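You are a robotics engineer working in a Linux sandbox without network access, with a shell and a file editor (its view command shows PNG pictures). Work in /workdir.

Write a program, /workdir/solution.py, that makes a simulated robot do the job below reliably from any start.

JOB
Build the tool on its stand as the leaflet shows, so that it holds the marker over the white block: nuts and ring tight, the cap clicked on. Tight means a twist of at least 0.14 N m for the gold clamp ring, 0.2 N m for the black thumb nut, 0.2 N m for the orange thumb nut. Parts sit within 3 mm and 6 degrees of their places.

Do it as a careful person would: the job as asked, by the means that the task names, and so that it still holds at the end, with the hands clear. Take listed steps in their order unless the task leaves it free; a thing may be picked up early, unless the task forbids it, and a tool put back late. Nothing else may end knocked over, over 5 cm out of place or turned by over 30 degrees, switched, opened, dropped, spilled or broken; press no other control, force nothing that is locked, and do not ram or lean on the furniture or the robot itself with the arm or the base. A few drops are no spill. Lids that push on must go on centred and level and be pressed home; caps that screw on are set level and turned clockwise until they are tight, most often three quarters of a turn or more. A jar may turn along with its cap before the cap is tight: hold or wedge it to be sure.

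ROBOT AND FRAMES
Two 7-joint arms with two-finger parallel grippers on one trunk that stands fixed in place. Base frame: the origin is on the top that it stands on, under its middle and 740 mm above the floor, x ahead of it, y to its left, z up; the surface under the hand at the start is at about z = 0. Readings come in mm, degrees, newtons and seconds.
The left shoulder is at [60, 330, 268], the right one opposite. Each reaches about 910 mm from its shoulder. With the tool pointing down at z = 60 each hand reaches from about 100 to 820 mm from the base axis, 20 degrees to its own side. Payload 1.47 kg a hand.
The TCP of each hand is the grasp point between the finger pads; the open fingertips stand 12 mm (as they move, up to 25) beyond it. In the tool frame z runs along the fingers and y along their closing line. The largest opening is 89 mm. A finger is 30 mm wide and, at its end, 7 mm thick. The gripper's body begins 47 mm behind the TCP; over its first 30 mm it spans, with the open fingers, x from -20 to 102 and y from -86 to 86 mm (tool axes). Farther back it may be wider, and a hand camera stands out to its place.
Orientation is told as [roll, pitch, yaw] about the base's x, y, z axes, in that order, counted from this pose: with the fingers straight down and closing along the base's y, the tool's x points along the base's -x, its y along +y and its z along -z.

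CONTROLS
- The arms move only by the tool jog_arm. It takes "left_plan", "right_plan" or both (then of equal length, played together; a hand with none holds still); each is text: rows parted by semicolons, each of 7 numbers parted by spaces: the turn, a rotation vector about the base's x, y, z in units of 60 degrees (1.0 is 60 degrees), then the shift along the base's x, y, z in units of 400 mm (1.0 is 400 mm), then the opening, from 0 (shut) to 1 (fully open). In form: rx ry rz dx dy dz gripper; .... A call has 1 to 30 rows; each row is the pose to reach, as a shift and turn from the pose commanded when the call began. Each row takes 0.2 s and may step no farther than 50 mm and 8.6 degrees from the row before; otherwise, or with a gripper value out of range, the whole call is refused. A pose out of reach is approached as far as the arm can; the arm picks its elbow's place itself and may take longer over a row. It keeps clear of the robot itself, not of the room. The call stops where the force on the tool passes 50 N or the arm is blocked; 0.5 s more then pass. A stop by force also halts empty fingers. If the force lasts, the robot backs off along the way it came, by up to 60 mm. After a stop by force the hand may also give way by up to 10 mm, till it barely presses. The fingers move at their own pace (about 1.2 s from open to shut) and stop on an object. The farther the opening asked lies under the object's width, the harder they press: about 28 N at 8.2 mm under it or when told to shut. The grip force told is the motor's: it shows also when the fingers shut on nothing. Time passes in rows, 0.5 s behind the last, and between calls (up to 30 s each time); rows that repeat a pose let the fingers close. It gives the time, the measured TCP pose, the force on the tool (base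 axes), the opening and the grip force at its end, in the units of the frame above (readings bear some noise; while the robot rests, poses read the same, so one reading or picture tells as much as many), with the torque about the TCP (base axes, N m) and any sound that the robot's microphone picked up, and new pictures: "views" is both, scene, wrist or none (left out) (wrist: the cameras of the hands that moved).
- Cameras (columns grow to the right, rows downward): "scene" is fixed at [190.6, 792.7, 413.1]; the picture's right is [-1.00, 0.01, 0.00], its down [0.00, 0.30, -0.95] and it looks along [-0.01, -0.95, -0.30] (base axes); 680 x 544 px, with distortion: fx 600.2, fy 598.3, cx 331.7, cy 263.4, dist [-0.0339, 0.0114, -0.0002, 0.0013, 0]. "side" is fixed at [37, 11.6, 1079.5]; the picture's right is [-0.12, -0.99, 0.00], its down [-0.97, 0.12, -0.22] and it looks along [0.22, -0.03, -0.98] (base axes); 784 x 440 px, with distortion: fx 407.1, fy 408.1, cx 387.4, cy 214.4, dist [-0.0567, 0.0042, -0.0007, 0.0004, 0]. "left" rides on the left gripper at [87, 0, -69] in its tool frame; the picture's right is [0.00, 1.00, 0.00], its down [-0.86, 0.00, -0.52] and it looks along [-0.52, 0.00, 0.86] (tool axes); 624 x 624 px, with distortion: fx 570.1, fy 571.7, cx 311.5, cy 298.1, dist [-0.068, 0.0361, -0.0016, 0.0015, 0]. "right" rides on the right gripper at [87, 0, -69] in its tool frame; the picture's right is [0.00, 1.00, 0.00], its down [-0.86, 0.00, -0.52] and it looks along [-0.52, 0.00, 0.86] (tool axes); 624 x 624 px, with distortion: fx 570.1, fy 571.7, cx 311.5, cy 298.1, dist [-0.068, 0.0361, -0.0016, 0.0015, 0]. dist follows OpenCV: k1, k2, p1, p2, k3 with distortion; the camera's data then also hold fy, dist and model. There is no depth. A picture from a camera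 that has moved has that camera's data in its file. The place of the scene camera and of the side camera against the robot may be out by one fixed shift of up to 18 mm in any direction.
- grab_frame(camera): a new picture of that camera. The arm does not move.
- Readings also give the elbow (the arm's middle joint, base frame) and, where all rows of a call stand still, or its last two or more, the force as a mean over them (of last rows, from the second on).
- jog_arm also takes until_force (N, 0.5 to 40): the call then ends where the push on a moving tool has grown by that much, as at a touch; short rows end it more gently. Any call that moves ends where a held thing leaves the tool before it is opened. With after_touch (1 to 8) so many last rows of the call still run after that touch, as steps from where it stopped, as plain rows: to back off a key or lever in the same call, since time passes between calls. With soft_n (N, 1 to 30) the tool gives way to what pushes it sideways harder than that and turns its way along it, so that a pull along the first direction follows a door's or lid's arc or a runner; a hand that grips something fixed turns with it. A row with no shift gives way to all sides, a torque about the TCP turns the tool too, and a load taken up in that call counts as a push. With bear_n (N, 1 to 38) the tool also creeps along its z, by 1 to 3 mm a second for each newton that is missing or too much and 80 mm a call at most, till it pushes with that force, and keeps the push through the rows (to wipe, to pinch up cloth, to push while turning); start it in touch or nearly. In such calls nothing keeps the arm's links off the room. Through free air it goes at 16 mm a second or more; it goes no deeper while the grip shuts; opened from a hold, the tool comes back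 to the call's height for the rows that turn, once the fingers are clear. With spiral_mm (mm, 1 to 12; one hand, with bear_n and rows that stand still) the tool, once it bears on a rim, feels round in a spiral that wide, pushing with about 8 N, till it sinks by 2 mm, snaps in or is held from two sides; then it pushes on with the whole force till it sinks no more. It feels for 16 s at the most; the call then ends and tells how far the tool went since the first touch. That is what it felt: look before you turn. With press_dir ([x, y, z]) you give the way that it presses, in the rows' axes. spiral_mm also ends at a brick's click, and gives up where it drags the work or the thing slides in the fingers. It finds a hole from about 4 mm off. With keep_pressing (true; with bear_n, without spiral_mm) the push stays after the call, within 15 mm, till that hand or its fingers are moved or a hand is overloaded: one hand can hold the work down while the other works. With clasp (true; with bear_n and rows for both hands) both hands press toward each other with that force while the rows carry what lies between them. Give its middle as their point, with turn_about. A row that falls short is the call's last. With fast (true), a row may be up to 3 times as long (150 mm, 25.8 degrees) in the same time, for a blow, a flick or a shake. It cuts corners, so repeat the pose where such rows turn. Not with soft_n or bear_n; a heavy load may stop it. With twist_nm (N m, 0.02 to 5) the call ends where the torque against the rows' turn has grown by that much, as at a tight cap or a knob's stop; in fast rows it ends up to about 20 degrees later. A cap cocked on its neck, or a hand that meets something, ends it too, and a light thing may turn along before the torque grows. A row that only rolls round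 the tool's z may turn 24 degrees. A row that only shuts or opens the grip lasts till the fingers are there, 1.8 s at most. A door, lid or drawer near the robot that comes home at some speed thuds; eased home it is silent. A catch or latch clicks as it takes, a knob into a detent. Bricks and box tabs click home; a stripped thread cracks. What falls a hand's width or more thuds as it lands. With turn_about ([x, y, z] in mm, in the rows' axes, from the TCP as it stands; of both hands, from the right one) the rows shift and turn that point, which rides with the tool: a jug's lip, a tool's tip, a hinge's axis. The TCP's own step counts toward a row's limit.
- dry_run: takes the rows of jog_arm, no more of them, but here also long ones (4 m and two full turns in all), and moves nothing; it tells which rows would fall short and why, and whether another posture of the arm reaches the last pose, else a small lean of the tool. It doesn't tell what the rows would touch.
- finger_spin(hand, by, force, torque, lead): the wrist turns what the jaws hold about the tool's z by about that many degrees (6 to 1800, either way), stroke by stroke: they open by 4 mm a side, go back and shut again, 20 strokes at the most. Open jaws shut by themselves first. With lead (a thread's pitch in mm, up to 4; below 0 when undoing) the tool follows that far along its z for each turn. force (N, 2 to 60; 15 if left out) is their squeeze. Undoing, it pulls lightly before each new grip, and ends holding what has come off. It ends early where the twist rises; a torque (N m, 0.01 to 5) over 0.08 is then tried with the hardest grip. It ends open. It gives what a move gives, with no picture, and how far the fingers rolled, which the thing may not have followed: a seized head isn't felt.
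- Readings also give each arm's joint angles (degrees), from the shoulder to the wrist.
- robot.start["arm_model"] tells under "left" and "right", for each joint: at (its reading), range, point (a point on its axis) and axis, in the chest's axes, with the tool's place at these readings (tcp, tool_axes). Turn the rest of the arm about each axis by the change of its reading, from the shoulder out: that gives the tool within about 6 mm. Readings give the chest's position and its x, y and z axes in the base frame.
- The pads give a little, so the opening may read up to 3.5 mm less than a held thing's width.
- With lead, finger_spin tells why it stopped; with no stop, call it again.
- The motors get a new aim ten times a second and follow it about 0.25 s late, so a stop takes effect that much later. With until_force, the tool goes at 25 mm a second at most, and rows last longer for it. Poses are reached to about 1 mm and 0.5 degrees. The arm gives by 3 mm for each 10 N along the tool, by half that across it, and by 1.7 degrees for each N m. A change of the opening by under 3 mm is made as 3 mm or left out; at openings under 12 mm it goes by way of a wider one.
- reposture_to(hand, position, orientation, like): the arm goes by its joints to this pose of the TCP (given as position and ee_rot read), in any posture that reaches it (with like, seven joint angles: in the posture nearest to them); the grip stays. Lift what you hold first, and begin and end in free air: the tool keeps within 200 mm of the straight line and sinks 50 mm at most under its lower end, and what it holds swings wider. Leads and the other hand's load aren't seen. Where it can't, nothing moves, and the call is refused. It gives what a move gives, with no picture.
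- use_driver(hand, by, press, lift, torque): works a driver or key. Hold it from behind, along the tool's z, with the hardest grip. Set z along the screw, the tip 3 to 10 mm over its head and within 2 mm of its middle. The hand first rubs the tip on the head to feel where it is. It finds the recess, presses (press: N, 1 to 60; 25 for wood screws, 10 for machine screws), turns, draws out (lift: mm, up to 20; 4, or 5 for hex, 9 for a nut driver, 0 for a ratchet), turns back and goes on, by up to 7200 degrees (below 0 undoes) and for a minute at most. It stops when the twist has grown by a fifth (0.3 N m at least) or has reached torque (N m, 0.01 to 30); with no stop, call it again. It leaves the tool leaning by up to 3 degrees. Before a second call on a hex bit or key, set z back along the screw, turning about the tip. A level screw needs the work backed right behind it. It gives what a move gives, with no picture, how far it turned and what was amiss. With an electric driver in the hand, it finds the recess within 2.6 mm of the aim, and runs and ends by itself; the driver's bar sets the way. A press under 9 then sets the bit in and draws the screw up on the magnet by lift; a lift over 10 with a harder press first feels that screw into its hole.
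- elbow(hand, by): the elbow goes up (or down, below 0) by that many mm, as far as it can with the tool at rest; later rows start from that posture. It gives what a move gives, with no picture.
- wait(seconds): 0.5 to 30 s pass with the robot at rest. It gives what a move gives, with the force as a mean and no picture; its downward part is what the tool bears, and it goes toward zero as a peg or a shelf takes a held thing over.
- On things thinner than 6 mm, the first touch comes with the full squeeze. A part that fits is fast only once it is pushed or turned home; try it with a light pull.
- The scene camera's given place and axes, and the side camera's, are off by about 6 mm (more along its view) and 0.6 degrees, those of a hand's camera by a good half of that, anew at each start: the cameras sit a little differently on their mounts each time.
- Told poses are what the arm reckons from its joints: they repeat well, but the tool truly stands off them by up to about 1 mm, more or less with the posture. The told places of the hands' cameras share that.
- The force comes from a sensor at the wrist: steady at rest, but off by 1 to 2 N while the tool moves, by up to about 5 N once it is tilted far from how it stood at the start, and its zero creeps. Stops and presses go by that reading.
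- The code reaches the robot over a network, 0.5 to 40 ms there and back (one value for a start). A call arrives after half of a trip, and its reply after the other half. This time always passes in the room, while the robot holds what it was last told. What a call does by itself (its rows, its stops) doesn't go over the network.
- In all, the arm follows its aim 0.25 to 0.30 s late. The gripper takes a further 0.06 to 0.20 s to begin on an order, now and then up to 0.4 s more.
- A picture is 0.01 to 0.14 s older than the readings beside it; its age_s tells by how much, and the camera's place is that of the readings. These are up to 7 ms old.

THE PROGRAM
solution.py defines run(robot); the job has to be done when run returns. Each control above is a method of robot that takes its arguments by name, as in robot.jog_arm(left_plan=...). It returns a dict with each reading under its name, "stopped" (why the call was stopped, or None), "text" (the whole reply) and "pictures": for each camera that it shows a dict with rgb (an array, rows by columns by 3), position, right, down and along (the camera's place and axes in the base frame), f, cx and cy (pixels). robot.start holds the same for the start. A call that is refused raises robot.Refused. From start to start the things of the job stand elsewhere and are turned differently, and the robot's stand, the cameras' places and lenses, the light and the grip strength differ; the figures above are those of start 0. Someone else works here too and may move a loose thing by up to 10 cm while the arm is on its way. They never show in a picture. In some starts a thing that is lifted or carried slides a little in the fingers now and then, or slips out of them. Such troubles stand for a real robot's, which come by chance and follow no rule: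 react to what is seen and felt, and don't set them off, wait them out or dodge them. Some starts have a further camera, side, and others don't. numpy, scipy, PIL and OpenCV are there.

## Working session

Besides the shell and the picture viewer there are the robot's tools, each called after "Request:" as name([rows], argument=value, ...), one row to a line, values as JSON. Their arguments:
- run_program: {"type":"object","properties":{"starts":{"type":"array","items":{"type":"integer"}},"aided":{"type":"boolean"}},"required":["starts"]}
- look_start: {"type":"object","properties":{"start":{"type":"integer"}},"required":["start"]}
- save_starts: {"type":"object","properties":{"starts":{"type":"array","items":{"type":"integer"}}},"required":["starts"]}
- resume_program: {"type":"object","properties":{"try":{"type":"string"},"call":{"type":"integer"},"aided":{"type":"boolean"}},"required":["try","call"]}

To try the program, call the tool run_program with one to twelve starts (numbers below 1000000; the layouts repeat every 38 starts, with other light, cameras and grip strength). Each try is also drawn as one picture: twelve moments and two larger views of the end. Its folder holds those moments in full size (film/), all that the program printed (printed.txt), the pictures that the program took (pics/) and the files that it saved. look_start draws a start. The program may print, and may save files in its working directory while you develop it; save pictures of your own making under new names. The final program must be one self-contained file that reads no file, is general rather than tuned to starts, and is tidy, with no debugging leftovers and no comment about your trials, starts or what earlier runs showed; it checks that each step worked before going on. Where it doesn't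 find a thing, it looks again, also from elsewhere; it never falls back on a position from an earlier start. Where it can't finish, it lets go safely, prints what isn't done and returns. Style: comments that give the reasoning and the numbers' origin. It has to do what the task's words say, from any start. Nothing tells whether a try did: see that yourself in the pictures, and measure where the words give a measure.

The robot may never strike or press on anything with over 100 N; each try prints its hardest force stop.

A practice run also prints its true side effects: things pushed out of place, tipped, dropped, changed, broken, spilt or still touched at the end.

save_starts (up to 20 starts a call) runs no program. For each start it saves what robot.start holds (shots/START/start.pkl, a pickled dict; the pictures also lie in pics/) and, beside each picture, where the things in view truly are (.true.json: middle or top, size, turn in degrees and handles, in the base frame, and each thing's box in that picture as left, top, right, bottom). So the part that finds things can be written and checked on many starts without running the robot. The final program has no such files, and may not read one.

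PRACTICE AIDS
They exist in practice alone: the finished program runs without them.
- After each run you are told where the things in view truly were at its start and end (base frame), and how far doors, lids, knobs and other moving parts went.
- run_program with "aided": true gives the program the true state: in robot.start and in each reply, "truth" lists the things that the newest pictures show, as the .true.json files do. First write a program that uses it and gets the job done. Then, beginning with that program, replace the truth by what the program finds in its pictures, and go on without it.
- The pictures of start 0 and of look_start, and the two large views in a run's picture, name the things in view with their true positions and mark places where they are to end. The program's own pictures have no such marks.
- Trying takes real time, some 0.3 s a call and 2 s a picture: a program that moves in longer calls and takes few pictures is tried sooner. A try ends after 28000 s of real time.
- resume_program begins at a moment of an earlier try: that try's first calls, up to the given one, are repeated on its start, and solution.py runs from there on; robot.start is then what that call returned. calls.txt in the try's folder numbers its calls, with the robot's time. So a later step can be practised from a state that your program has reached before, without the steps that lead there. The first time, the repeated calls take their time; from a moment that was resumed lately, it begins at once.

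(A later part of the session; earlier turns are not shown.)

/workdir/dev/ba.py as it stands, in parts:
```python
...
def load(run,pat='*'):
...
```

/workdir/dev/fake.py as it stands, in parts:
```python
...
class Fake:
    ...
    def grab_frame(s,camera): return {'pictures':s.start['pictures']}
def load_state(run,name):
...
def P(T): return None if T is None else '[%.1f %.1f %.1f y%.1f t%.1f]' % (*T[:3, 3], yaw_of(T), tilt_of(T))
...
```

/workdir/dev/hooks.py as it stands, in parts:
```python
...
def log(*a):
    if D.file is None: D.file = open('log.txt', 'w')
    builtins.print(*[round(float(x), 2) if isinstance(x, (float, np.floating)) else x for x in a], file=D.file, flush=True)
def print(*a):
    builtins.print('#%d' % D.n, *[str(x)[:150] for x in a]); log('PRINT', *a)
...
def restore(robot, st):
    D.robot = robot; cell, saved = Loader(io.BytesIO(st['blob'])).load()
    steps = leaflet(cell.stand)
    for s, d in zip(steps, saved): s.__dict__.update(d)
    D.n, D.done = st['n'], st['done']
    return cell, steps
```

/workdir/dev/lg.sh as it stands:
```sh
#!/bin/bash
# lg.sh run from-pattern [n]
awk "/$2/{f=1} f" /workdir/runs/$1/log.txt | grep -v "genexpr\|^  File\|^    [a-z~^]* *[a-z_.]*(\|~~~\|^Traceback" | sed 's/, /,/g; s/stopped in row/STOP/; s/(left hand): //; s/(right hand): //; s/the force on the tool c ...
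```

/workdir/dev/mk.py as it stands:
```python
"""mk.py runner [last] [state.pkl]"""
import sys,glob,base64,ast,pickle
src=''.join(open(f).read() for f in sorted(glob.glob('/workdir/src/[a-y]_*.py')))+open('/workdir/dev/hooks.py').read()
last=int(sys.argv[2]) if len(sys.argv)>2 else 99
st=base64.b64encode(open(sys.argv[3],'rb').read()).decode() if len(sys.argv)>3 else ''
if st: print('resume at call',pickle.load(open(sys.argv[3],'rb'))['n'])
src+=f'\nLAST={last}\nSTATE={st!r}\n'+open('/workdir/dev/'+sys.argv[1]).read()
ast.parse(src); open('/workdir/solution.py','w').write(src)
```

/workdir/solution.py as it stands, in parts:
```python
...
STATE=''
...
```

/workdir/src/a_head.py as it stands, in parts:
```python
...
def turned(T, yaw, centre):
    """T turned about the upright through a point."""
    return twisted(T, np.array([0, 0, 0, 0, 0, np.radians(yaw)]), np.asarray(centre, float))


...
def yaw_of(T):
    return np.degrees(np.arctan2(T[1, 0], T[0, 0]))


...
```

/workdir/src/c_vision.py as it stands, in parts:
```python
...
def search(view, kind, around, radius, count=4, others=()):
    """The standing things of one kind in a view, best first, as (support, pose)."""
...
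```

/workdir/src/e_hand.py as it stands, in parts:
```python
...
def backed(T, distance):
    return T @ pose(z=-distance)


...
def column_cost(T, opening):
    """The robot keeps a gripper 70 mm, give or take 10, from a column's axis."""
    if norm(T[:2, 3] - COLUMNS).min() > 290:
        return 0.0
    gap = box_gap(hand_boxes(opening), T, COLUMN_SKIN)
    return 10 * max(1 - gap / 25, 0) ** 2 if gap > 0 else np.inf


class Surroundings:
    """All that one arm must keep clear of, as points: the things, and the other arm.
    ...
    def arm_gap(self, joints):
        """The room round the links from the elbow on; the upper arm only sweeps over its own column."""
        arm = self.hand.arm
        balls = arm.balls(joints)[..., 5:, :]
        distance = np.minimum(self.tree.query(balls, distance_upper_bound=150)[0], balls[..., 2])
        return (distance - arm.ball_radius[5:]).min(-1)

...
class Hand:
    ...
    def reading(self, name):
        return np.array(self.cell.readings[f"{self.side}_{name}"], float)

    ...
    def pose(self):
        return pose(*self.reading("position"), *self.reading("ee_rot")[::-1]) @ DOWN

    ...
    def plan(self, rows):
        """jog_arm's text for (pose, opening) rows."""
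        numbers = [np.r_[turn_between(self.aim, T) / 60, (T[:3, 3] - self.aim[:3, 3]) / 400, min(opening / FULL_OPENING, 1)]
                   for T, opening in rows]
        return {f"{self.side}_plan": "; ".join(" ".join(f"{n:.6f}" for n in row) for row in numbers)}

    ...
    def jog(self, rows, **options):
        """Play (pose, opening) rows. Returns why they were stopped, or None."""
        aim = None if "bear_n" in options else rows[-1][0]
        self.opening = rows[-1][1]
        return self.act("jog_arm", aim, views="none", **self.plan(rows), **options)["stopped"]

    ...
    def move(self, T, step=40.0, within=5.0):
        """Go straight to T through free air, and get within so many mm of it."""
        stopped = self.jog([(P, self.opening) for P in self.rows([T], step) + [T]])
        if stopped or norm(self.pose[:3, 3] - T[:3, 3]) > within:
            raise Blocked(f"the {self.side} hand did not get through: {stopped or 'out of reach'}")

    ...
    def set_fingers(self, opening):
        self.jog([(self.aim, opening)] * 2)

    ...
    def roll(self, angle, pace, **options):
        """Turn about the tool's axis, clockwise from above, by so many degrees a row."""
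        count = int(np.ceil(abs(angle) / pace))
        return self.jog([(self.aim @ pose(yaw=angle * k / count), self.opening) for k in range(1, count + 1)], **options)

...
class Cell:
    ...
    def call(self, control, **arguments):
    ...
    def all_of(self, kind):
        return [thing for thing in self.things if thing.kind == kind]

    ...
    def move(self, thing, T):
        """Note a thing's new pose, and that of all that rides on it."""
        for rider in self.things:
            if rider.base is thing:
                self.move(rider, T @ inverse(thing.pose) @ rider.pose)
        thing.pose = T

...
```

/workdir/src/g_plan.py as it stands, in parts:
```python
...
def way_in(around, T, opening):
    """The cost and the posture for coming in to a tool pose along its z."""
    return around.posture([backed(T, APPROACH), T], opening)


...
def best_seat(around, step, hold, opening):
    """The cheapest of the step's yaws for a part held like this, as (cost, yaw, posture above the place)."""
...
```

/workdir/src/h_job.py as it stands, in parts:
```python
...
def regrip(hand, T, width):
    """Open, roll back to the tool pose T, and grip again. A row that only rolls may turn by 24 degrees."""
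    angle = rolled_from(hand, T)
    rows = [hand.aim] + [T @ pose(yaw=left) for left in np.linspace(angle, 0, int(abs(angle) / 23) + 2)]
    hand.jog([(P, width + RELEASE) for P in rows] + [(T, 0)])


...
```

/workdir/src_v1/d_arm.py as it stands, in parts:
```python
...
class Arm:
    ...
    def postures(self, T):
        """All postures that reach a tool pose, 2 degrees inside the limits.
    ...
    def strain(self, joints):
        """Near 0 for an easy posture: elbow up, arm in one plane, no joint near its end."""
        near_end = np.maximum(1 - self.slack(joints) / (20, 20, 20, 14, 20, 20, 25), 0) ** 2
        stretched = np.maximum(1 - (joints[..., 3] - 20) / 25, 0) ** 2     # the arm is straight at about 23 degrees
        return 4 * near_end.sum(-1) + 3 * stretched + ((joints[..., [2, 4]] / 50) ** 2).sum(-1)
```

```bash
cd /workdir; cat > dev/e12.py <<'E'

def run(robot):
    cell, steps = restore(robot, pickle.loads(base64.b64decode(STATE))); cell.readings = robot.start
    hand = cell.hands[0]; hand.aim = hand.pose; hand.opening = 0; hand.load = None
    def nut(tag):
        r = robot.grab_frame(camera='left'); t = r['truth']
        t = t['things'] if isinstance(t, dict) and 'things' in t else t
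        n = [x for x in t if 'black' in x['name'] and x['centre'][2] > 50]
        log('NUT', tag, [(x['centre'], x['yaw']) for x in n], 'hand', yaw_of(hand.pose), 'M', hand.reading('torque')[2], 'w', hand.width)
    nut('first')
    T = turned(hand.pose, 60, hand.pose[:3, 3])
    for tag, pace, n in (('slow', 1.5, 40), ('8', 8, 90), ('8', 8, 90), ('24', 24, 120), ('24', 24, 120)):
        regrip(hand, T, 25.8); hand.roll(n, pace); nut(tag)
    for k in range(2):
        regrip(hand, T, 25.8)
        try: hand.roll(100, 50, fast=True)
        except Trouble as e: hand.roll(100, 25, fast=True)
        nut('fast')
    regrip(hand, T, 25.8)
    r = cell.call('finger_spin', hand='left', by=60, force=60, torque=0.45); log(r['text'][-600:]); hand.aim = hand.pose; nut('spin')
    hand.jog([(hand.aim, 34)] * 2); T2 = turned(T, -60, T[:3, 3]); hand.move(T2); hand.set_fingers(0); nut('grip')
    for k in range(14): hand.roll(-3, 1.5); nut('undo')
    for k in range(22): hand.roll(3, 1.5); nut('do')
E
python dev/mk.py e12.py 99 runs/033_start19/state_5.pkl; sed -n 255,260p runs/033_start19/calls.txt | cut -c1-120; grep -h " w [0-9.]* [12][0-9]\.[0-9]" runs/03[13]*/log.txt > /dev/null; for r in runs/03[13]_* runs/027_*; do echo -n "$(basename $r):"; grep -m1 -o " w 5[0-9]\.[0-9] [0-9][0-9]\.[0-9]" $r/log.txt | awk '{printf "%s ", $3}'; done
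```

```text
resume at call 185
255 501.3 s jog_arm
256 502.2 s jog_arm
257 503.2 s jog_arm
258 506.0 s jog_arm
259 506.9 s jog_arm
260 507.9 s jog_arm
031_start11:27.7 031_start12:27.0 031_start13:27.5 031_start14:24.9 033_start12:27.3 033_start13:27.2 033_start16:27.2 033_start17:27.7 033_start18:27.7 033_start19:20.3 033_start20:033_start22:27.2 033_start24:27.1 033_start25:27.4 033_start26:26.7 033_start27:26.6 027_start0:27.1 027_start1:27.6 027_start10:26.9 027_start3:25.9 
```

Request:
resume_program(try="runs/033_start19", call=257, aided=true)

```text
start 19: the program ran to its end; ended at 594 s after 103 calls; force stops 0; side effects: ts nut is still touched; picture: runs/034_start19/film.png
truly, at the start (base frame, mm): block mount middle [216.0, -302.0, 17.0], turned -98.0 degrees; white sample block middle [350.0, -547.0, 21.0], turned -1.0 degrees; profile post middle [327.0, 264.0, 38.0], turned 150.0 degrees; profile post middle [299.0, 165.0, 38.0], turned 170.0 degrees; tool body middle [115.0, 41.0, 54.0], turned -83.0 degrees; guide rod middle [357.0, -261.0, 52.0], turned -83.0 degrees; coil spring middle [367.0, -334.0, 37.0], turned -83.0 degrees; guide rod middle [361.0, -301.0, 52.0], turned -83.0 degrees; coil spring middle [371.0, -369.0, 37.0], turned -83.0 degrees; marker carriage middle [151.0, -175.0, 18.0], turned -147.0 degrees; green spring plate middle [445.0, -146.0, 6.0], turned 25.0 degrees; tracing marker middle [380.0, -443.0, 84.0], turned -83.0 degrees; black thumb nut middle [413.0, 249.0, 8.0], turned -30.0 degrees; black thumb nut middle [238.0, 315.0, 8.0], turned 152.0 degrees; orange thumb nut middle [126.0, 239.0, 8.0], turned -81.0 degrees; gold clamp ring middle [528.0, -266.0, 8.0], turned -7.0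 degrees
truly, at the end (base frame, mm): block mount middle [290.0, -150.0, 29.0], turned 90.0 degrees; white sample block middle [291.0, -150.0, 57.0], turned -89.0 degrees; profile post middle [290.0, -5.0, 49.0], turned 180.0 degrees; profile post middle [290.0, 50.0, 49.0], turned -90.0 degrees; tool body middle [290.0, -34.0, 141.0], turned -90.0 degrees; guide rod middle [357.0, -261.0, 52.0], turned -83.0 degrees; coil spring middle [367.0, -334.0, 37.0], turned -83.0 degrees; guide rod middle [361.0, -301.0, 52.0], turned -83.0 degrees; coil spring middle [371.0, -369.0, 37.0], turned -83.0 degrees; marker carriage middle [151.0, -175.0, 18.0], turned -147.0 degrees; green spring plate middle [445.0, -146.0, 6.0], turned 25.0 degrees; tracing marker middle [380.0, -443.0, 84.0], turned -83.0 degrees; black thumb nut middle [290.0, 50.0, 108.0], turned 64.0 degrees; black thumb nut middle [238.0, 315.0, 8.0], turned 152.0 degrees; orange thumb nut middle [126.0, 239.0, 8.0], turned -81.0 degrees; gold clamp ring middle [528.0, -266.0, 8.0], turned -7.0 degrees
```

```bash
cd /workdir; grep "NUT" runs/034_start19/log.txt | sed 's/NUT //; s/\[(\[[^]]*\],//' | paste - - - | cut -c1-200; grep -A8 "fin l" runs/034_start19/log.txt | cut -c1-300 | head -12; grep "{'fast" runs/034_start19/log.txt | cut -c1-200
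```

```text
first  74.0)] hand -44.4 M 0.17 w 26.0	slow  73.0)] hand -24.6 M 0.12 w 25.6	8  72.0)] hand -74.5 M 0.15 w 26.0
8  72.0)] hand -74.5 M 0.19 w 26.0	24  68.0)] hand -104.4 M 0.23 w 25.6	24  66.0)] hand -104.4 M 0.23 w 25.6
fast  65.0)] hand -84.5 M 0.19 w 26.0	fast  64.0)] hand -84.5 M 0.15 w 26.0	spin  63.0)] hand -44.6 M 0.02 w 38.4
grip  63.0)] hand -44.4 M 0.14 w 25.3	undo  63.0)] hand -41.8 M -0.12 w 25.3	undo  64.0)] hand -38.9 M -0.14 w 25.3
undo  64.0)] hand -36.0 M -0.17 w 25.6	undo  64.0)] hand -32.9 M -0.2 w 25.6	undo  65.0)] hand -29.7 M -0.12 w 26.0
undo  65.0)] hand -26.7 M -0.18 w 26.0	undo  65.0)] hand -23.7 M -0.13 w 26.0	undo  65.0)] hand -20.6 M -0.11 w 26.0
undo  65.0)] hand -17.5 M -0.07 w 25.6	undo  65.0)] hand -14.2 M -0.02 w 25.6	undo  65.0)] hand -11.5 M -0.06 w 25.3
undo  66.0)] hand -8.8 M -0.08 w 25.3	undo  66.0)] hand -5.8 M -0.23 w 25.3	undo  66.0)] hand -2.7 M -0.17 w 25.6
do  66.0)] hand -5.0 M 0.07 w 25.6	do  66.0)] hand -8.0 M 0.16 w 25.3	do  66.0)] hand -11.0 M 0.2 w 25.3
do  66.0)] hand -13.9 M 0.26 w 25.6	do  66.0)] hand -16.8 M 0.26 w 25.6	do  66.0)] hand -19.9 M 0.22 w 26.0
do  65.0)] hand -22.9 M 0.13 w 26.0	do  65.0)] hand -25.9 M 0.18 w 26.0	do  65.0)] hand -29.1 M 0.08 w 26.0
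do  65.0)] hand -32.2 M 0.07 w 25.6	do  65.0)] hand -35.2 M 0.03 w 25.6	do  65.0)] hand -38.0 M 0.09 w 25.3
do  65.0)] hand -41.1 M 0.19 w 25.3	do  65.0)] hand -43.8 M 0.2 w 25.6	do  65.0)] hand -46.7 M 0.18 w 25.6
do  65.0)] hand -50.0 M 0.17 w 26.0	do  64.0)] hand -53.3 M 0.17 w 26.0	do  64.0)] hand -56.0 M 0.08 w 26.0
do  64.0)] hand -59.0 M 0.16 w 26.0	do  64.0)] hand -62.1 M 0.07 w 25.6	do  64.0)] hand -65.2 M 0.03 w 25.6
do  64.0)] hand -68.1 M 0.08 w 25.3		
  #203 t554/450 fin l 1 {'by': 60, 'force': 60, 'torque': 0.45} [289.5, 49.9, 132.1] [-0.2, 0.1, 135.4] F [-0.2, -0.7, 0.0] M [0.1, -0.04, 0.02] w 38.4 0.2 fingers rolled: 60.0 strokes: 1
0.02]
left_grip_width: 38.4
left_gripper_force: 0.2
left_joint angles: [34.5, -13.0, 16.4, 147.3, 4.9, 45.2, 2.4]
left_elbow: [37.8, 327.1, 565.1]
right_position: [84.1, -598.8, 459.6]
right_ee_rot: [0.1, -0.1, 165.3]
right_force: [0.3, 0.3, 0.0]
  #198 t538/431 jog l 4 {'fast': True} [289.4, 48.9, 132.9] [0.1, -0.4, 95.5] F [-0.2, -0.3, -0.7] M [0.06, -0.06, 0.19] w 26.0 20.4
  #201 t543/437 jog l 4 {'fast': True} [289.4, 48.5, 132.9] [-0.1, -0.2, 95.5] F [-1.2, -1.2, -0.4] M [-0.06, -0.1, 0.15] w 26.0 21.0
```

```bash
cd /workdir; cat > dev/t27.py <<'E'
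import re,sys,glob
for f in sys.argv[1:]:
    on=False
    for l in open(f):
        if l.startswith(' > tighten'): on=True; print('\n',f[5:16],l[11:17],end=' ')
        elif l.startswith(' >') or l.startswith('PRINT'): on=False
        elif on:
            g=re.match(r"  #\d+ t\S+ jog . (\d+) (\S*)",l)
            if g and g[1]=='2' and float(re.search(r' w \S+ (\S+)',l)[1])>10: print(int(100*float(re.search(r'M \[\S+ \S+ (\S+)\]',l)[1])),end=' ')
            elif g and 'twist' in l: print('S' if 'stopped' in l else '.',end='')
            elif g: print('|',end='')
E
python dev/t27.py runs/033_start{12,13,16,17,18,22,24,25,27}/log.txt | sed 's/|\./,/g' | cut -c1-220
```

```text
 033_start12 black  ||,,,,,,,,,,,|S|2 9 13 17 13 9 17 20 11 24 30 30 17 35 ||
 033_start12 black  |||1 |3 |-1 |-1 |3 |3 |0 |4 |3 |0 |2 |3 |2 |2 |1 |1 |2 |4 |3 |2 |4 |4 |-1 |3 |3 |1 |2 |1 |-1 |2 |4 |-1 ,,,,,,,,,,,,,,,|S|9 5 9 13 14 22 15 14 25 25 23 34 37 ||
 033_start12 orange ||,,,,,,,,,,,|S|10 13 13 5 15 16 18 21 19 26 24 28 30 36 ||
 033_start12 ring
 ||,,,,,,,,,,,,,,,,|S|17 20 23 ||
 033_start13 black  ||,,,,,,,,,,,|S|13 15 22 20 19 20 14 17 25 23 25 25 32 38 ||
 033_start13 black  |||0 |1 |-1 |-1 |0 |-1 |2 |3 |0 |3 |2 |2 |0 |0 |3 |1 |-2 |2 |-2 |0 |-1 |-2 |-2 |0 |3 |-1 |3 |3 |3 |1 |2 |1 ,,,,,,,,,,,,,,|S|12 10 12 12 15 26 27 30 21 32 36 ||
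 033_start13 orange ||,,,,,,,,,,,|S|11 8 12 16 17 18 23 23 24 30 28 31 34 ||
 033_start13 ring
 ||,,,,,,,,,,,,,,,,|S|13 16 19 22 ||
 033_start16 black  ||,,,,,,,,,,,|S|7 9 12 14 7 12 13 14 20 22 23 21 33 ||
 033_start16 black  |||1 |-1 |4 |0 |-2 |4 |3 |0 |1 |3 |-1 |0 |2 |-1 |0 |1 |3 |3 |1 |-2 |-1 |-1 |3 |-1 |1 |2 |0 |-3 |-1 |2 |-1 |-2 |-1 |3 |-2 |-3 ,,,,,,,,,,,,,,,,|S|9 13 16 20 21 18 23 28 19 19 12 14 11 |17 10 9 1 15 18 2
 033_start16 orange ||,,,,,,,,,,,|S|12 7 5 11 13 16 16 19 22 24 30 36 ||
 033_start16 ring
 ||,,,,,,,,,,,,,,,,|S|21 18 15 11 6 13 21 24 26 ||
 033_start17 black  ||,,,,,,,,,,,|S|8 10 3 15 19 16 24 22 27 26 31 28 40 ||
 033_start17 black  |||-1 |0 |0 |-1 |2 |1 |-3 |0 |0 |-2 |-1 |0 |-2 |0 |0 |0 |-4 |0 |-2 |0 |-1 |-3 |1 |-1 |-2 |-2 |0 |-4 |-4 |-2 |-2 |-1 ,,,,,,,,,,,,,,|S|10 8 13 9 12 11 8 18 14 17 26 28 30 36 ||
 033_start17 orange ||,,,,,,,,,,,|S|9 15 11 20 31 28 30 37 ||
 033_start17 ring
 ||,,,,,,,,,,,,,,,,|S|16 19 20 22 ||
 033_start18 black  ||,,,,,,,,,,|S|7 11 12 13 20 17 10 28 11 34 ||
 033_start18 black  |||2 |3 |-4 |1 |-1 |-2 |1 |1 |1 |-2 |-1 |-2 |0 |-4 |-2 |-1 |-1 |1 |-3 |-4 |1 |-3 |-1 |-2 |1 |-3 |-2 |-2 |-3 |-4 |2 |0 ,,,,,,,,,,,,,,,|S|4 0 10 12 13 2 14 20 20 18 30 22 28 32 28 |17 6 11 19 37 ||
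 033_start18 orange ||,,,,,,,,,,,|S|14 14 17 23 19 31 17 27 25 20 23 15 15 25 28 34 35 ||
 033_start18 ring
 ||,,,,,,,,,,,,,,,,|S|15 19 22 23 24 ||
 033_start22 black  ||,,,,,,,,,,|S|10 16 12 10 19 25 20 27 12 21 13 13 2 10 22 28 30 28 26 2 |S|23 21 15 5 -2 4 21 28 31 28 19 23 19 12 1 -6 13 17 35 ||
 033_start22 black  |||3 |2 |1 |-1 |2 |2 |-2 |-1 |-1 |2 |-1 |3 |2 |2 |-2 |-2 |-2 |-1 |-1 |-1 |0 |-3 |2 |-1 |1 |0 |0 |0 |0 |-3 |-3 |-3 ,,,,,,,,,,,,,,|S|-2 17 15 18 14 19 25 28 28 28 21 19 15 16 13 |24 25 12 18 15 4 2 12 2
 033_start22 orange ||,,,,,,,,,,,|S|5 6 11 9 20 15 13 10 4 12 17 16 20 25 26 28 33 ||
 033_start22 ring
 ||,,,,,,,,,,,,,,,,|S|14 18 20 22 25 ||
 033_start24 black  |||
 033_start24 black  |||,,,,,,,,,,|S|8 14 6 8 13 17 17 28 25 28 31 40 ||
 033_start24 black  |||4 |3 |1 |-1 |1 |2 |0 |2 |4 |-1 |3 |0 |2 |3 |-2 |-1 |1 |3 |3 |0 |-1 |3 |1 |1 |0 |-2 |-1 |0 |0 |1 |2 |2 |2 |1 |-2 |3 ,,,,,,,,,,,,,,,,|S|12 13 14 22 12 28 25 32 26 40 ||
 033_start24 orange ||,,,,,,,,,,,|S|15 14 18 19 22 26 28 30 33 38 ||
 033_start24 ring
 ||,,,,,,,,,,,,,,,,|S|16 12 8 18 21 24 26 ||
 033_start25 black  ||,,,,,,,,,,,|S|6 11 -3 12 7 12 15 24 24 19 25 28 28 27 27 15 11 14 11 5 |8 18 22 23 22 20 21 15 13 10 -1 13 18 36 ||
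 033_start25 black  |||-1 |2 |1 |-3 |1 |1 |1 |2 |-1 |2 |2 |2 |2 |1 |2 |-1 |0 |1 |0 |0 |-1 |0 |-1 |-1 |1 |1 |-1 |1 |-3 |-3 |-1 |-4 ,,,,,,,,,,,,,,|S|-1 6 0 3 5 11 9 13 10 14 19 22 26 27 25 |11 3 8 15 18 28 26 19 20 16 15 1
 033_start25 orange ||,,,,,,,,,,,|S|6 -1 6 6 10 9 16 20 23 20 25 30 ||
 033_start25 ring
 ||,,,,,,,,,,,,,,,,|S|16 20 ||
 033_start27 black  ||,,,,,,,,,,|S|8 13 7 13 11 14 26 28 33 ||
 033_start27 black  |||6 |6 |5 |2 |5 |6 |5 |5 |2 |5 |2 |4 |3 |1 |2 |2 |5 |5 |3 |1 |2 |6 |5 |1 |5 |0 |1 |3 |5 |5 |0 |3 ,,,,,,,,,,,,,,|S|8 9 11 21 23 21 24 27 30 30 39 ||
 033_start27 orange ||,,,,,,,,,,,|S|11 10 14 22 20 21 24 33 ||
 033_start27 ring
 ||,,,,,,,,,,,,,,,,|S|9 8 18 22 24 25 ||
```

```bash
cd /workdir; W=170 dev/lg.sh 033_start19 "#1858 " 16; echo; W=170 dev/lg.sh 033_start24 "#178 " 42
```

```text
  #1858 t2251/3223 jog l 2  [289.2,49.7,132.7] [0.2,0.3,90.3] F [2.6,-0.8,0.3] M [-0.01,-0.18,0.14] w 26.0 20.8
PRINT the black nut does not get tight
 > recover
  #1859 t2252/3224 jog l 2  [289.2,49.7,132.6] [0.2,0.3,89.7] F [-0.3,0.0,0.4] M [0.03,-0.09,0.01] w 34.0 0.1
  #1860 t2254/3225 jog l 3  [289.1,50.0,179.1] [0.2,0.3,89.7] F [-0.2,-0.3,0.4] M [0.07,-0.08,0.01] w 34.0 0.1
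 > tighten black nut
  #1861 t2259/3230 rep l 1  [289.0,50.1,179.1] [0.1,0.0,-120.2] F [-0.3,0.1,0.5] M [0.01,-0.1,0.01] w 34.0 0.1
  #1862 look left
    fit measure_work stand sup 0.77 d [ 0.79  0.52 -0.  ] [-0.    0.    0.19]
  #1863 t2263/3233 jog l 17  [289.7,50.0,159.1] [0.1,-0.1,-7.8] F [-0.1,-0.1,0.7] M [0.03,-0.04,0.0] w 34.0 0.0 left hand out of reach,approached as far as the arm can: r
  #1864 t2263/3234 jog l 7 {'until_force': 8} [289.6,50.0,159.5] [0.1,0.0,-7.9] F [0.0,-0.1,0.7] M [0.04,-0.04,0.01] w 34.0 0.1 left hand out of reach,approached as far a
  #1865 t2265/3235 jog l 4  [289.4,50.7,132.4] [0.1,0.0,-7.9] F [-0.3,-0.1,0.7] M [0.03,-0.09,0.02] w 34.0 0.1 left hand out of reach,approached as far as the arm can: ro
PRINT the black nut is not on its thread
 > recover
  #1866 t2266/3235 jog l 2  [289.4,50.7,132.4] [0.1,0.0,-7.9] F [-0.3,0.0,0.5] M [0.02,-0.09,0.02] w 42.0 0.1
  #1867 t2267/3236 jog l 3  [288.9,50.9,179.0] [0.1,0.0,-7.9] F [-0.3,0.4,0.8] M [-0.03,-0.09,0.0] w 42.0 0.1

  #178 t322/680 jog l 6  [440.5,445.5,147.3] [-0.1,0.1,50.1] F [0.0,0.0,-0.1] M [0.0,-0.01,0.0] w 25.2 27.8
 > install black nut
  #179 t326/686 rep l 1  [290.4,150.4,178.7] [0.1,-0.1,119.9] F [-0.2,0.1,0.0] M [-0.02,-0.03,-0.01] w 25.2 27.8
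  #180 look left
    fit measure_hold black nut sup 0.84 d [ 0.01  0.   -0.  ] [ 0.04  0.13 -0.01]
    fit measure_work stand sup 0.82 d [-0.35 -0.85 -0.  ] [-0.   -0.01 -0.04]
 > lower black nut
  #181 t329/692 jog l 13  [289.5,149.9,149.4] [0.2,0.3,-150.4] F [0.0,0.2,0.0] M [-0.02,0.0,-0.01] w 25.2 27.6
  #182 t331/694 jog l 8 {'until_force': 6} [290.0,150.4,139.1] [0.1,0.3,-150.5] F [0.1,0.4,0.5] M [0.02,0.03,-0.03] w 25.2 27.2 STOP 8 force
  #183 t335/699 jog l 15 {'bear_n': 5} [289.4,149.8,138.3] [-0.4,-0.3,29.7] F [-1.6,1.6,5.5] M [0.02,0.05,0.02] w 25.2 28.3
  #184 t336/701 jog l 4  [289.4,149.7,138.3] [-0.3,-0.4,29.9] F [1.5,2.0,-7.1] M [-0.02,-0.04,-0.02] w 25.2 27.3
  #185 t337/702 jog l 2  [289.4,149.8,138.3] [-0.3,-0.4,29.8] F [-0.1,0.9,-3.6] M [0.01,0.03,-0.02] w 25.2 27.8
  #186 t338/703 jog l 2  [290.4,149.3,139.4] [-0.4,-0.4,29.8] F [-0.2,0.4,-0.3] M [-0.07,-0.03,-0.01] w 34.3 0.1
  #187 t340/704 jog l 4  [289.2,149.7,200.4] [-0.4,-0.4,29.8] F [-0.1,0.1,0.0] M [-0.01,-0.01,-0.01] w 34.3 0.0
 > tighten black nut
  #188 t346/710 rep l 1  [289.9,149.4,178.8] [0.1,-0.1,-105.0] F [0.1,0.3,0.3] M [-0.05,0.01,0.0] w 34.3 0.0
  #189 look left
    fit measure_work stand sup 0.70 d [ 0.01  0.94 -0.  ] [ 0.    0.   -0.22]
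  #190 t350/715 jog l 17  [290.4,150.4,163.5] [0.3,0.0,9.3] F [-0.2,0.2,0.4] M [-0.03,-0.03,0.0] w 34.3 0.1 left hand out of reach,approached as far as the arm can: row 1
  #191 t351/716 jog l 7 {'until_force': 8} [290.5,150.4,163.7] [0.3,0.0,9.8] F [-0.1,0.0,0.4] M [0.01,-0.02,0.0] w 34.3 0.1 left hand out of reach,approached as far as th
  #192 t352/717 jog l 4  [290.4,150.3,163.0] [0.3,0.0,9.8] F [-0.3,-0.1,0.4] M [0.02,-0.06,-0.01] w 34.3 0.0 left hand out of reach,approached as far as the arm can: row 
PRINT the black nut is not on its thread
 > recover
  #193 t353/718 jog l 2  [290.3,150.4,162.9] [0.3,0.0,9.8] F [-0.1,-0.1,0.3] M [0.01,-0.02,-0.01] w 42.5 0.1
  #194 t354/719 jog l 2  [290.4,150.2,178.5] [0.2,0.0,9.8] F [-0.1,0.3,-0.3] M [-0.04,-0.02,0.0] w 42.5 0.1
  #195 t356/722 jog l 2  [290.4,150.2,178.3] [0.3,0.0,9.8] F [-0.2,0.1,-0.3] M [-0.02,-0.03,-0.01] w 88.7 0.0
  #196 t359/724 rep l 1  [214.1,103.7,307.1] [5.5,-1.8,-150.2] F [-0.1,-0.1,-0.3] M [0.03,-0.01,-0.01] w 88.7 0.0
  #197 t362/727 rep l 1  [250.7,82.1,312.7] [0.2,-0.2,60.1] F [-0.3,0.5,0.2] M [-0.08,-0.04,0.0] w 88.7 0.1
  #198 look left
  #199 t367/731 rep l 1  [290.2,229.7,312.5] [0.0,-0.1,-90.1] F [-0.3,-0.1,0.2] M [0.02,-0.04,-0.01] w 88.7 0.0
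  #200 look left
  #201 t370/734 rep l 1  [358.9,110.7,312.7] [0.0,-0.3,150.1] F [-0.1,0.0,0.2] M [0.0,-0.01,-0.01] w 88.7 0.0
  #202 look left
    fit measure_work stand sup 0.79 d [-0.19 -1.64 -0.  ] [-0.    0.    0.23]
    fit sits black nut sup 0.47 d [-0.12 -0.07 -2.66] [ 0.23 -0.09 -0.04]
    fit measure_work stand sup 0.85 d [-0.    2.03 -0.  ] [-0.   -0.   -0.09]
    fit sits black nut sup 0.82 d [ 0.02 -0.16  5.47] [ 0.48 -0.3   0.01]
    fit measure_work stand sup 0.80 d [ 0.6  -1.71 -0.  ] [-0.    0.   -0.09]
    fit sits black nut sup 0.75 d [0.02 0.47 5.47] [-1.03 -1.26 -0.04]
    fit measure_work stand sup 0.79 d [-0.59 -0.33 -0.  ] [-0.    0.    0.19]
    fit sits black nut sup 0.76 d [-0.16  0.04  0.04] [-0.83  0.51  0.05]
    fit measure_work stand sup 0.85 d [-0.01  2.04 -0.  ] [-0.   -0.   -0.09]
```

```bash
cd /workdir; grep "#190 " runs/033_start24/log.txt | cut -c120-600; grep "#1863 " runs/033_start19/log.txt | cut -c120-600; cat src/d_arm.py; grep -h "out of reach, appr" runs/033*/log.txt | sed 's/.*can: //' | sed 's/[0-9.]\+/N/g' | cut -c1-110 | sort | uniq -c | sort -rn | head; python - <<'E'
import pickle
s=pickle.load(open('/workdir/shots/24/start.pkl','rb')); print([j['range'] for j in s['arm_model']['left']['joints']] if 'joints' in s['arm_model']['left'] else s['arm_model']['left'])
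E
```

```text
t hand out of reach, approached as far as the arm can: row 16 (row 16: the arm would meet the robot's body; short by 1.0 mm and 10.0 degrees)
 left hand out of reach, approached as far as the arm can: row 15 (row 15: the arm would meet the robot's body; short by 1.0 mm and 5.0 degrees)

# ---------------------------------------------------------------- arm kinematics

def turning(axis, angles):
    """Rotation matrices about one axis, for an array of angles in radians."""
    K = np.cross(np.eye(3), axis)
    angles = np.asarray(angles)[..., None, None]
    return np.eye(3) + np.sin(angles) * K + (1 - np.cos(angles)) * (K @ K)


def apply(matrices, vectors):
    return (matrices @ vectors[..., None])[..., 0]


def turn_onto(axis, p, q):
    """The angle about the axis that turns p toward q."""
    return np.arctan2((np.cross(axis, p) * q).sum(-1), (p * q).sum(-1) - (p @ axis) * (q @ axis))


def turns_giving(axis, p, q, product):
    """The two angles about the axis at which p, once turned, has this dot product with q (nan if none)."""
    size = norm(np.cross(axis, p)) * norm(np.cross(axis, q))
    cosine = (product - (p @ axis) * (q @ axis)) / np.maximum(size, 1e-9)
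    spread = np.arccos(np.where(np.abs(cosine) <= 1.001, np.clip(cosine, -1, 1), np.nan))
    return turn_onto(axis, p, q) + np.multiply.outer((-1, 1), spread)


class Arm:
    """One arm's joints, as robot.start["arm_model"] tells them."""

    def __init__(self, model, chest):
        self.at, self.limits = np.array(model["at"]), np.array(model["range"])
        self.axes = np.array(model["axis"]) @ chest[:3, :3].T
        self.axes /= norm(self.axes)[:, None]
        self.points = carry(chest, model["point"])
        home = np.eye(4)
        home[:3, :3] = Rotation.from_matrix(np.transpose(model["tool_axes"])).as_matrix()
        home[:3, 3] = model["tcp"]
        self.home = chest @ home
        self.shoulder, upper, elbow, wrist, _, flange = self.points[1:]
        knuckle = flange - 97 * self.home[:3, 2]
        # Balls round the links: the joint that each rides behind, its middle and its radius.
        housing = self.shoulder + 65 * self.axes[1] * self.axes[0, 2]
        balls = ([(1, p, 55) for p in (housing, housing + 0.3 * (upper - self.shoulder))]
                 + [(2, p, 58) for p in np.linspace(self.shoulder, upper, 5)[1:]] + [(3, elbow, 75)]
                 + [(3, p, r) for p, r in zip(np.linspace(elbow, wrist, 7)[1:], (85, 75, 62, 55, 55, 58))]
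                 + [(5, knuckle, 52), (5, flange, 45)])
        self.ball_joint, self.ball_middle, self.ball_radius = (np.array(column) for column in zip(*balls))

    def links(self, joints):
        """How each link has moved from the model's own posture, for an array of postures."""
        angles = np.radians(joints - self.at)
        moves, total = [], np.eye(4)
        for k in range(7):
            step = np.zeros(angles.shape[:-1] + (4, 4))
            step[..., :3, :3] = turning(self.axes[k], angles[..., k])
            step[..., :3, 3] = self.points[k] - step[..., :3, :3] @ self.points[k]
            step[..., 3, 3] = 1
            total = total @ step
            moves.append(total)
        return np.stack(moves, -3)

    def tool(self, joints):
        return self.links(joints)[..., 6, :, :] @ self.home

    def balls(self, joints):
        moves = self.links(joints)[..., self.ball_joint, :, :]
        return apply(moves[..., :3, :3], self.ball_middle) + moves[..., :3, 3]

    def postures(self, T):
        """All postures that reach a tool pose, 2 degrees inside the limits.

        Joint 7 is stepped through, beginning where the arm lies in one upright
        plane. For each step the others follow in closed form, as the axes of
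        joints 1 to 3 meet in the shoulder and those of 5 and 6 in the wrist.
        """
        a, shoulder, elbow, wrist = self.axes, self.shoulder, self.points[3], self.points[4]
        G = T @ inverse(self.home)
        outward = G[:3, :3].T @ ((T[:3, 3] - shoulder) * (1, 1, 0))
        t7 = np.pi / 2 - turn_onto(a[6], a[5], outward) + np.radians(np.arange(0, 360, 6.0))
        back = turning(a[6], -t7)
        R = G[:3, :3] @ back
        span = carry(G, back @ (wrist - self.points[6]) + self.points[6]) - shoulder
        forearm, upper = wrist - elbow, shoulder - elbow
        t4 = turns_giving(a[3], forearm, upper, (forearm @ forearm + upper @ upper - norm(span) ** 2) / 2)
        span4, span6 = forearm - turning(a[3], -t4) @ upper, apply(R.swapaxes(-1, -2), span)
        t6 = turns_giving(a[5], span6, a[4], span4 @ a[4])
        t5 = turn_onto(a[4], apply(turning(a[5], t6), span6), span4)
        R3 = R @ (turning(a[3], t4) @ turning(a[4], t5) @ turning(a[5], t6)).swapaxes(-1, -2)
        t2 = turns_giving(a[1], a[2], a[0], R3 @ a[2] @ a[0])
        t1 = turn_onto(a[0], turning(a[1], t2) @ a[2], R3 @ a[2])
        rest = (turning(a[0], t1) @ turning(a[1], t2)).swapaxes(-1, -2) @ R3
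        t3 = turn_onto(a[2], a[3], rest @ a[3])
        joints = np.degrees(np.stack(np.broadcast_arrays(t1, t2, t3, t4, t5, t6, t7), -1)).reshape(-1, 7) + self.at
        middle = self.limits.mean(1)
        joints = wrap(joints[~np.isnan(joints).any(1)] - middle) + middle
        return joints[self.slack(joints).min(1) > 2]

    def slack(self, joints):
        return np.minimum(joints - self.limits[:, 0], self.limits[:, 1] - joints)

    def strain(self, joints):
        """Near 0 for an easy posture: elbow up, arm in one plane, no joint near its end."""
        near_end = np.maximum(1 - self.slack(joints) / (20, 20, 20, 14, 20, 20, 25), 0) ** 2
        stretched = np.maximum(1 - (joints[..., 3] - 20) / 25, 0) ** 2     # the arm is straight at about 23 degrees
        return 4 * near_end.sum(-1) + 3 * stretched + ((joints[..., [2, 4]] / 50) ** 2).sum(-1)
      7 row N (row N: the arm would meet the robot's body; short by N mm and N degrees)
      2 row N (row N: joint N at its end (N is at the shoulder); short by N mm and N degrees)
{'at': [50.57, -19.2, -13.22, 117.31, -4.37, 81.46, -141.29], 'range': [[-175.0, 175.0], [-116.0, 118.0], [-175.0, 175.0], [-3.0, 181.0], [-175.0, 175.0], [-95.0, 178.0], [-175.0, 175.0]], 'point': [[60.0, 330.0, 0.0], [60.0, 330.0, 0.0], [-1.2, 404.4, 276.7], [38.7, 374.8, 293.5], [315.7, 160.4, 319.0], [315.7, 160.4, 319.0], [375.0, 112.9, 222.0]], 'axis': [[0.0, 0.0, -1.0], [0.7724, 0.6352, 0.0], [0.2089, -0.254, -0.9444], [0.6147, 0.7851, -0.0752], [-0.7716, 0.6184, 0.1488], [0.6254, 0.7803, 0.0002], [0.0002, -0.0004, 1.0]], 'slides': [False, False, False, False, False, False, False], 'tcp': [374.9, 112.9, 72.2], 'tool_axes': [[-1.0, 0.0, 0.0002], [0.0, 1.0, 0.0004], [-0.0002, 0.0004, -1.0]]}
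```

```bash
cd /workdir; W=150 dev/lg.sh 033_start26 "STEP 4" 75 | grep -v "fit\|look\|^PRINT rep"; echo; W=150 dev/lg.sh 033_start12 "#180 " 18 | grep -v "fit\|look\|^PRINT rep"
```

```text
STEP 4 body at call 167
  PLAN body cost 9.5 (0.9s) left pick 9.5 pitch 0 graze False open 34 thing [205.0 338.6 -0.0 y91.8 t0.0] spot None
  #168 t308/704 rep l 1  [486.0,183.3,402.6] [-61.9,5.4,97.0] F [0.5,0.4,0.2] M [-0.02,0.05,-0.05] w 32.4 0.1
  #169 t310/706 rep l 1  [463.2,279.7,330.2] [-61.6,-22.1,84.1] F [-0.4,0.6,0.1] M [-0.05,-0.03,-0.09] w 32.4 0.0
  #170 reposture_to REFUSED reposture_to was refused: it found no way there; nothing moved
  #171 t312/707 rep l 1  [368.9,318.1,273.3] [-35.8,-12.9,74.6] F [0.3,0.0,0.2] M [-0.01,0.05,-0.01] w 32.4 0.1
  #172 reposture_to REFUSED reposture_to was refused: it found no way there; nothing moved
  #173 t313/708 jog l 4  [368.4,318.0,370.3] [-35.7,-12.8,74.6] F [-0.3,0.3,0.1] M [-0.03,-0.03,-0.03] w 32.4 0.0
  #174 t314/709 rep l 1  [316.3,330.3,357.3] [-18.5,-2.2,80.6] F [0.3,0.3,-0.1] M [-0.04,0.04,-0.02] w 32.4 0.0
  #175 t315/709 rep l 1  [264.3,356.3,370.5] [-0.1,-0.1,91.9] F [0.3,0.3,-0.1] M [-0.04,0.05,0.0] w 32.4 0.1
  #176 t317/711 jog l 7  [203.7,356.4,161.5] [0.0,-0.1,91.9] F [0.2,-0.1,0.0] M [0.01,0.04,0.0] w 32.4 0.1
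  #178 t318/712 jog l 2  [202.9,357.3,136.2] [0.0,-0.1,91.8] F [0.1,0.1,0.1] M [-0.01,0.02,0.0] w 32.4 0.1
  #180 t319/714 jog l 2  [204.0,357.2,136.0] [-0.1,-0.1,91.9] F [-0.1,0.1,0.1] M [-0.02,-0.01,0.0] w 32.4 0.0
  #181 t324/717 jog l 23 {'until_force': 8} [203.7,357.4,49.3] [0.0,0.0,91.4] F [0.1,0.3,0.0] M [-0.04,0.02,0.0] w 32.4 0.0
  #182 t326/719 jog l 2  [203.7,357.4,49.3] [0.0,0.0,91.4] F [0.3,-0.6,0.5] M [0.09,0.03,0.01] w 17.9 28.2
  #184 t328/721 jog l 6  [203.6,357.6,162.5] [0.0,-0.1,91.4] F [0.1,0.1,-1.6] M [0.03,0.02,0.0] w 17.9 27.2
 > install body
  #185 t330/724 rep l 1  [451.0,188.8,259.8] [-25.9,45.7,130.3] F [-0.2,0.1,-1.7] M [0.04,0.03,-0.01] w 17.9 28.2
  #186 reposture_to REFUSED reposture_to was refused: it found no way there; nothing moved
  #187 reposture_to REFUSED reposture_to was refused: it found no way there; nothing moved
  #188 t331/726 jog l 2  [450.8,188.4,299.4] [-26.0,45.6,130.2] F [0.1,0.4,-1.7] M [0.01,0.07,-0.06] w 17.9 27.7
  #189 reposture_to REFUSED reposture_to was refused: it found no way there; nothing moved
PRINT the left hand can't get there
 > recover
 > set_down
  #190 reposture_to REFUSED reposture_to was refused: it found no way there; nothing moved
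  #191 t333/728 jog l 2  [450.7,188.8,339.3] [-26.0,45.6,130.2] F [-0.1,0.4,-1.4] M [0.01,0.07,-0.06] w 17.9 27.5
  #192 t334/729 rep l 1  [374.3,274.2,314.4] [-22.6,15.0,108.0] F [0.2,0.0,-1.7] M [0.05,0.07,-0.02] w 17.9 28.3
  #193 t335/730 rep l 1  [263.4,357.4,339.6] [0.1,-0.1,91.0] F [0.1,-0.2,-1.9] M [0.07,0.02,0.0] w 17.9 28.2
  #194 t337/732 jog l 6  [203.9,357.1,164.2] [0.0,-0.1,91.0] F [-0.1,-0.1,-1.6] M [0.07,-0.01,-0.01] w 17.9 28.3
  #196 t339/735 jog l 3  [203.7,358.3,101.7] [-0.2,0.8,91.0] F [0.2,0.1,-1.4] M [0.04,0.04,0.0] w 17.9 27.7
  #197 t341/737 jog l 10 {'until_force': 6} [203.6,358.3,60.4] [-0.1,0.8,91.0] F [0.3,0.2,-1.4] M [0.02,0.05,0.0] w 17.9 27.3
  #198 t343/738 jog l 11 {'until_force': 3} [203.6,358.5,57.3] [-0.1,0.7,91.0] F [0.0,-0.1,-1.6] M [0.05,0.0,0.0] w 17.9 28.6 STOP 6 force
  #199 t344/739 jog l 2  [203.6,358.5,57.2] [-0.1,0.7,91.0] F [-0.1,-0.1,0.2] M [0.02,-0.01,0.0] w 33.6 0.0
  #200 t346/740 jog l 6  [203.4,358.3,164.4] [-0.2,0.7,91.0] F [0.2,0.0,-0.1] M [-0.01,0.03,0.0] w 33.6 0.0
  PLAN body cost 15.7 (2.3s) left pick 12.7 pitch 0 graze False open 34 thing [204.0 339.3 -0.0 y91.6 t0.0] spot None
  #201 reposture_to REFUSED reposture_to was refused: it found no way there; nothing moved
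  #202 t348/744 jog l 3  [203.5,358.7,204.4] [-0.2,0.7,91.0] F [-0.2,-0.1,-0.1] M [0.02,-0.03,-0.01] w 33.6 0.1
  #203 reposture_to REFUSED reposture_to was refused: it found no way there; nothing moved
  #204 t349/746 jog l 3  [203.1,358.5,244.1] [-0.2,0.7,91.0] F [0.4,0.1,-0.2] M [-0.02,0.06,-0.01] w 33.6 0.0
  #205 reposture_to REFUSED reposture_to was refused: it found no way there; nothing moved
PRINT the left hand can't get there
 > recover
  PLAN body cost 18.7 (3.6s) left pick 15.7 pitch 0 graze False open 34 thing [204.0 339.3 -0.0 y91.6 t0.0] spot None
  #206 reposture_to REFUSED reposture_to was refused: it found no way there; nothing moved
  #207 t352/751 jog l 2  [203.0,358.4,284.1] [-0.2,0.7,91.0] F [0.0,0.2,-0.1] M [-0.03,0.01,0.0] w 33.6 0.1
  #208 reposture_to REFUSED reposture_to was refused: it found no way there; nothing moved
  #209 t353/753 jog l 3  [203.2,358.1,324.0] [-0.2,0.7,91.0] F [-0.1,0.1,0.1] M [-0.01,-0.01,-0.01] w 33.6 0.0
  #210 t354/753 rep l 1  [232.1,355.6,327.2] [-0.4,0.0,91.3] F [0.0,0.1,-0.1] M [-0.01,0.0,0.0] w 33.6 0.1
  #211 t355/754 rep l 1  [263.7,356.9,324.0] [0.1,0.1,91.5] F [-0.3,0.1,0.4] M [-0.01,-0.03,-0.01] w 33.6 0.0
  #212 t357/756 jog l 6  [203.2,357.1,162.0] [0.0,0.1,91.5] F [0.0,0.0,-0.1] M [0.01,0.01,0.0] w 33.6 0.1
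  #214 t358/757 jog l 2  [203.7,361.0,135.8] [-0.1,0.0,90.9] F [0.1,0.0,0.1] M [0.0,0.03,0.0] w 33.6 0.0

  #180 t341/695 jog l 23 {'until_force': 8} [208.1,278.9,47.0] [0.1,-0.2,175.9] F [-0.3,0.2,-0.9] M [-0.03,-0.05,0.01] w 32.7 0.0
  #181 t343/696 jog l 2  [208.0,278.9,46.8] [0.1,-0.2,175.9] F [0.1,0.2,-0.7] M [-0.02,0.14,0.02] w 18.0 27.7
  #183 t344/699 jog l 6  [207.6,279.2,161.9] [0.0,-0.1,176.0] F [-0.1,0.1,-2.6] M [-0.03,0.03,0.0] w 18.0 27.7
 > install body
  #184 t346/702 jog l 3  [267.4,279.4,161.4] [0.0,-0.1,176.0] F [-0.2,0.7,-2.5] M [-0.09,0.01,0.01] w 18.0 28.3
  #185 reposture_to REFUSED reposture_to was refused: it found no way there; nothing moved
  #186 t347/704 jog l 3  [266.9,279.2,202.6] [0.0,-0.1,176.0] F [0.0,0.3,-2.6] M [-0.04,0.04,0.01] w 18.0 28.0
  #187 t349/707 rep l 1  [444.9,182.3,307.9] [49.4,16.4,-131.1] F [0.7,-0.8,-5.4] M [-0.13,-0.29,0.05] w 18.0 28.0
  #188 reposture_to REFUSED reposture_to was refused: it found no way there; nothing moved
  #189 t351/710 rep l 1  [471.6,110.8,395.9] [68.5,2.7,-129.4] F [0.2,-2.1,-6.4] M [-0.29,-0.49,0.2] w 18.0 27.6
  #190 t352/711 rep l 1  [445.9,31.5,450.1] [74.6,-10.6,-140.1] F [-0.3,-2.5,-7.1] M [-0.5,-0.45,0.25] w 18.0 27.2
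  #191 t354/712 rep l 1  [391.6,-33.8,444.0] [66.1,-22.8,-148.1] F [-0.9,-3.0,-6.5] M [-0.43,-0.26,0.29] w 18.0 28.5
  #192 t355/714 rep l 1  [336.1,-60.9,385.3] [42.1,-31.7,-139.4] F [-1.1,-2.3,-5.3] M [-0.19,-0.15,0.19] w 18.0 28.2
```

```bash
cd /workdir/dev; cat > t28.py <<'E'
from fake import *
for run in ('033_start26','033_start12','031_start11'):
    cell,steps=load_state(run,'4'); step=steps[4]
    cost,thing,pick,spot=plan(cell,step,[(t,t.pose) for t in cell.all_of('body')])
    hand=pick.hand; T=pick.start@inverse(pick.hold); around=Surroundings(hand,[thing],later=True)
    c,q=way_in(around,T,pick.opening); print(run,hand.side,cost,P(T),c,column_cost(T,pick.opening),q)
    for Z in (backed(T,115),T):
        Q=hand.arm.postures(Z); s=hand.arm.strain(Q); 
        for k in np.argsort(s)[:40:8]: print('   ',Q[k].round(),s[k].round(1),around.arm_gap(Q[k]).round())
    print(best_seat(around,step,pick.hold,26))
E
python t28.py
```

```text
033_start26 left 9.51201476619332 [204.4 356.6 47.0 y-88.2 t180.0] 9.492353763279144 0.46179675343469334 [-100.83  -66.72   45.92  162.92 -137.78  -79.05    3.4 ]
    [  9. -82. -18. 176. -17.  86. -81.] 1.8 23.0
    [ -4. -80.  -6. 176.  -6.  83. -93.] 1.8 26.0
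    [ -63. -100.   39.  172.   40.  106. -147.] 1.9 -44.0
    [ -90.  -56.   43.  161. -143.  -71.   15.] 8.9 54.0
    [-130.  105.  139.  171.  -43.  111.  -45.] 9.3 38.0
    [-102.  -50.   68.  173. -117.  -53.   -3.] 8.1 28.0
    [ 78. -43. -65. 172. 123. -47. 159.] 8.7 33.0
    [ -74.  -19.   49.  166. -150.  -30.   39.] 10.0 47.0
    [ 85. -61. -71. 175. 111. -63. 171.] 11.1 26.0
    [-99.  50. 112. 173. 117. -53. 165.] 12.9 28.0
(np.float64(0.01966100291417426), 0, array([ 61.63, -15.02,  -0.03, 138.45,  -0.02,  56.56, 151.75]))
033_start12 left 8.7624740546719 [209.5 278.8 47.0 y-4.2 t180.0] 8.762473411615073 0 [111.07 -66.72 -48.58 161.29 135.56 -79.68 -87.31]
    [ 19. -75.  -0. 175.  -0.  79.  15.] 1.4 35.0
    [ 45. -80. -24. 174. -24.  85.  39.] 1.5 28.0
    [ 73. -97. -41. 171. -42. 103.  63.] 1.7 37.0
    [ -68.  -61.   47.  160. -138.  -75.  123.] 8.5 24.0
    [116. -73. -49. 162. 133. -85. -81.] 9.0 64.0
    [117. -64. -74. 173. 109. -66. -75.] 7.6 35.0
    [103. -32. -64. 168. 131. -39. -99.] 8.5 50.0
    [  92.  -21.  -58.  165.  145.  -32. -117.] 9.7 57.0
    [-67.  52. 109. 171. 115. -55. -81.] 10.4 38.0
    [ 112.   37. -114.  169. -126.  -42.  123.] 11.6 45.0
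(np.float64(6.430568267472876e-07), 0, array([ 50.78, -17.67,   0.03, 140.81,   0.01,  56.86, 140.87]))
031_start11 left 9.578511127767548 [194.4 271.7 47.0 y65.2 t180.0] 9.5785090632154 0.5125647241744484 [113.75 -66.71 -45.74 162.95 137.91 -79.03 -13.43]
    [ 70. -95. -36. 173. -36. 100. 131.] 1.8 27.0
    [ 36. -81. -12. 176. -12.  85. 101.] 1.8 25.0
    [ -30. -100.   39.  172.   40.  106.   41.] 1.9 32.0
    [119. -72. -47. 164. 136. -84.  -7.] 9.0 53.0
    [ 92. -48. -39. 159. 149. -65. -37.] 9.5 53.0
    [115. -50. -67. 173. 117. -53.  -7.] 8.1 29.0
    [ -57.  -32.   59.  170. -132.  -38. -157.] 8.9 41.0
    [ -34.  -17.   45.  166. -155.  -29. -127.] 10.4 45.0
    [ -77.  -77.   76.  176. -105.  -78.  173.] 11.7 -5.0
    [ 123.   32. -121.  170. -132.  -38. -157.] 13.4 41.0
(2.0645521481057916e-06, 0, array([ 55.41, -10.01,   0.04, 133.59,   0.  ,  56.41, 145.43]))
```

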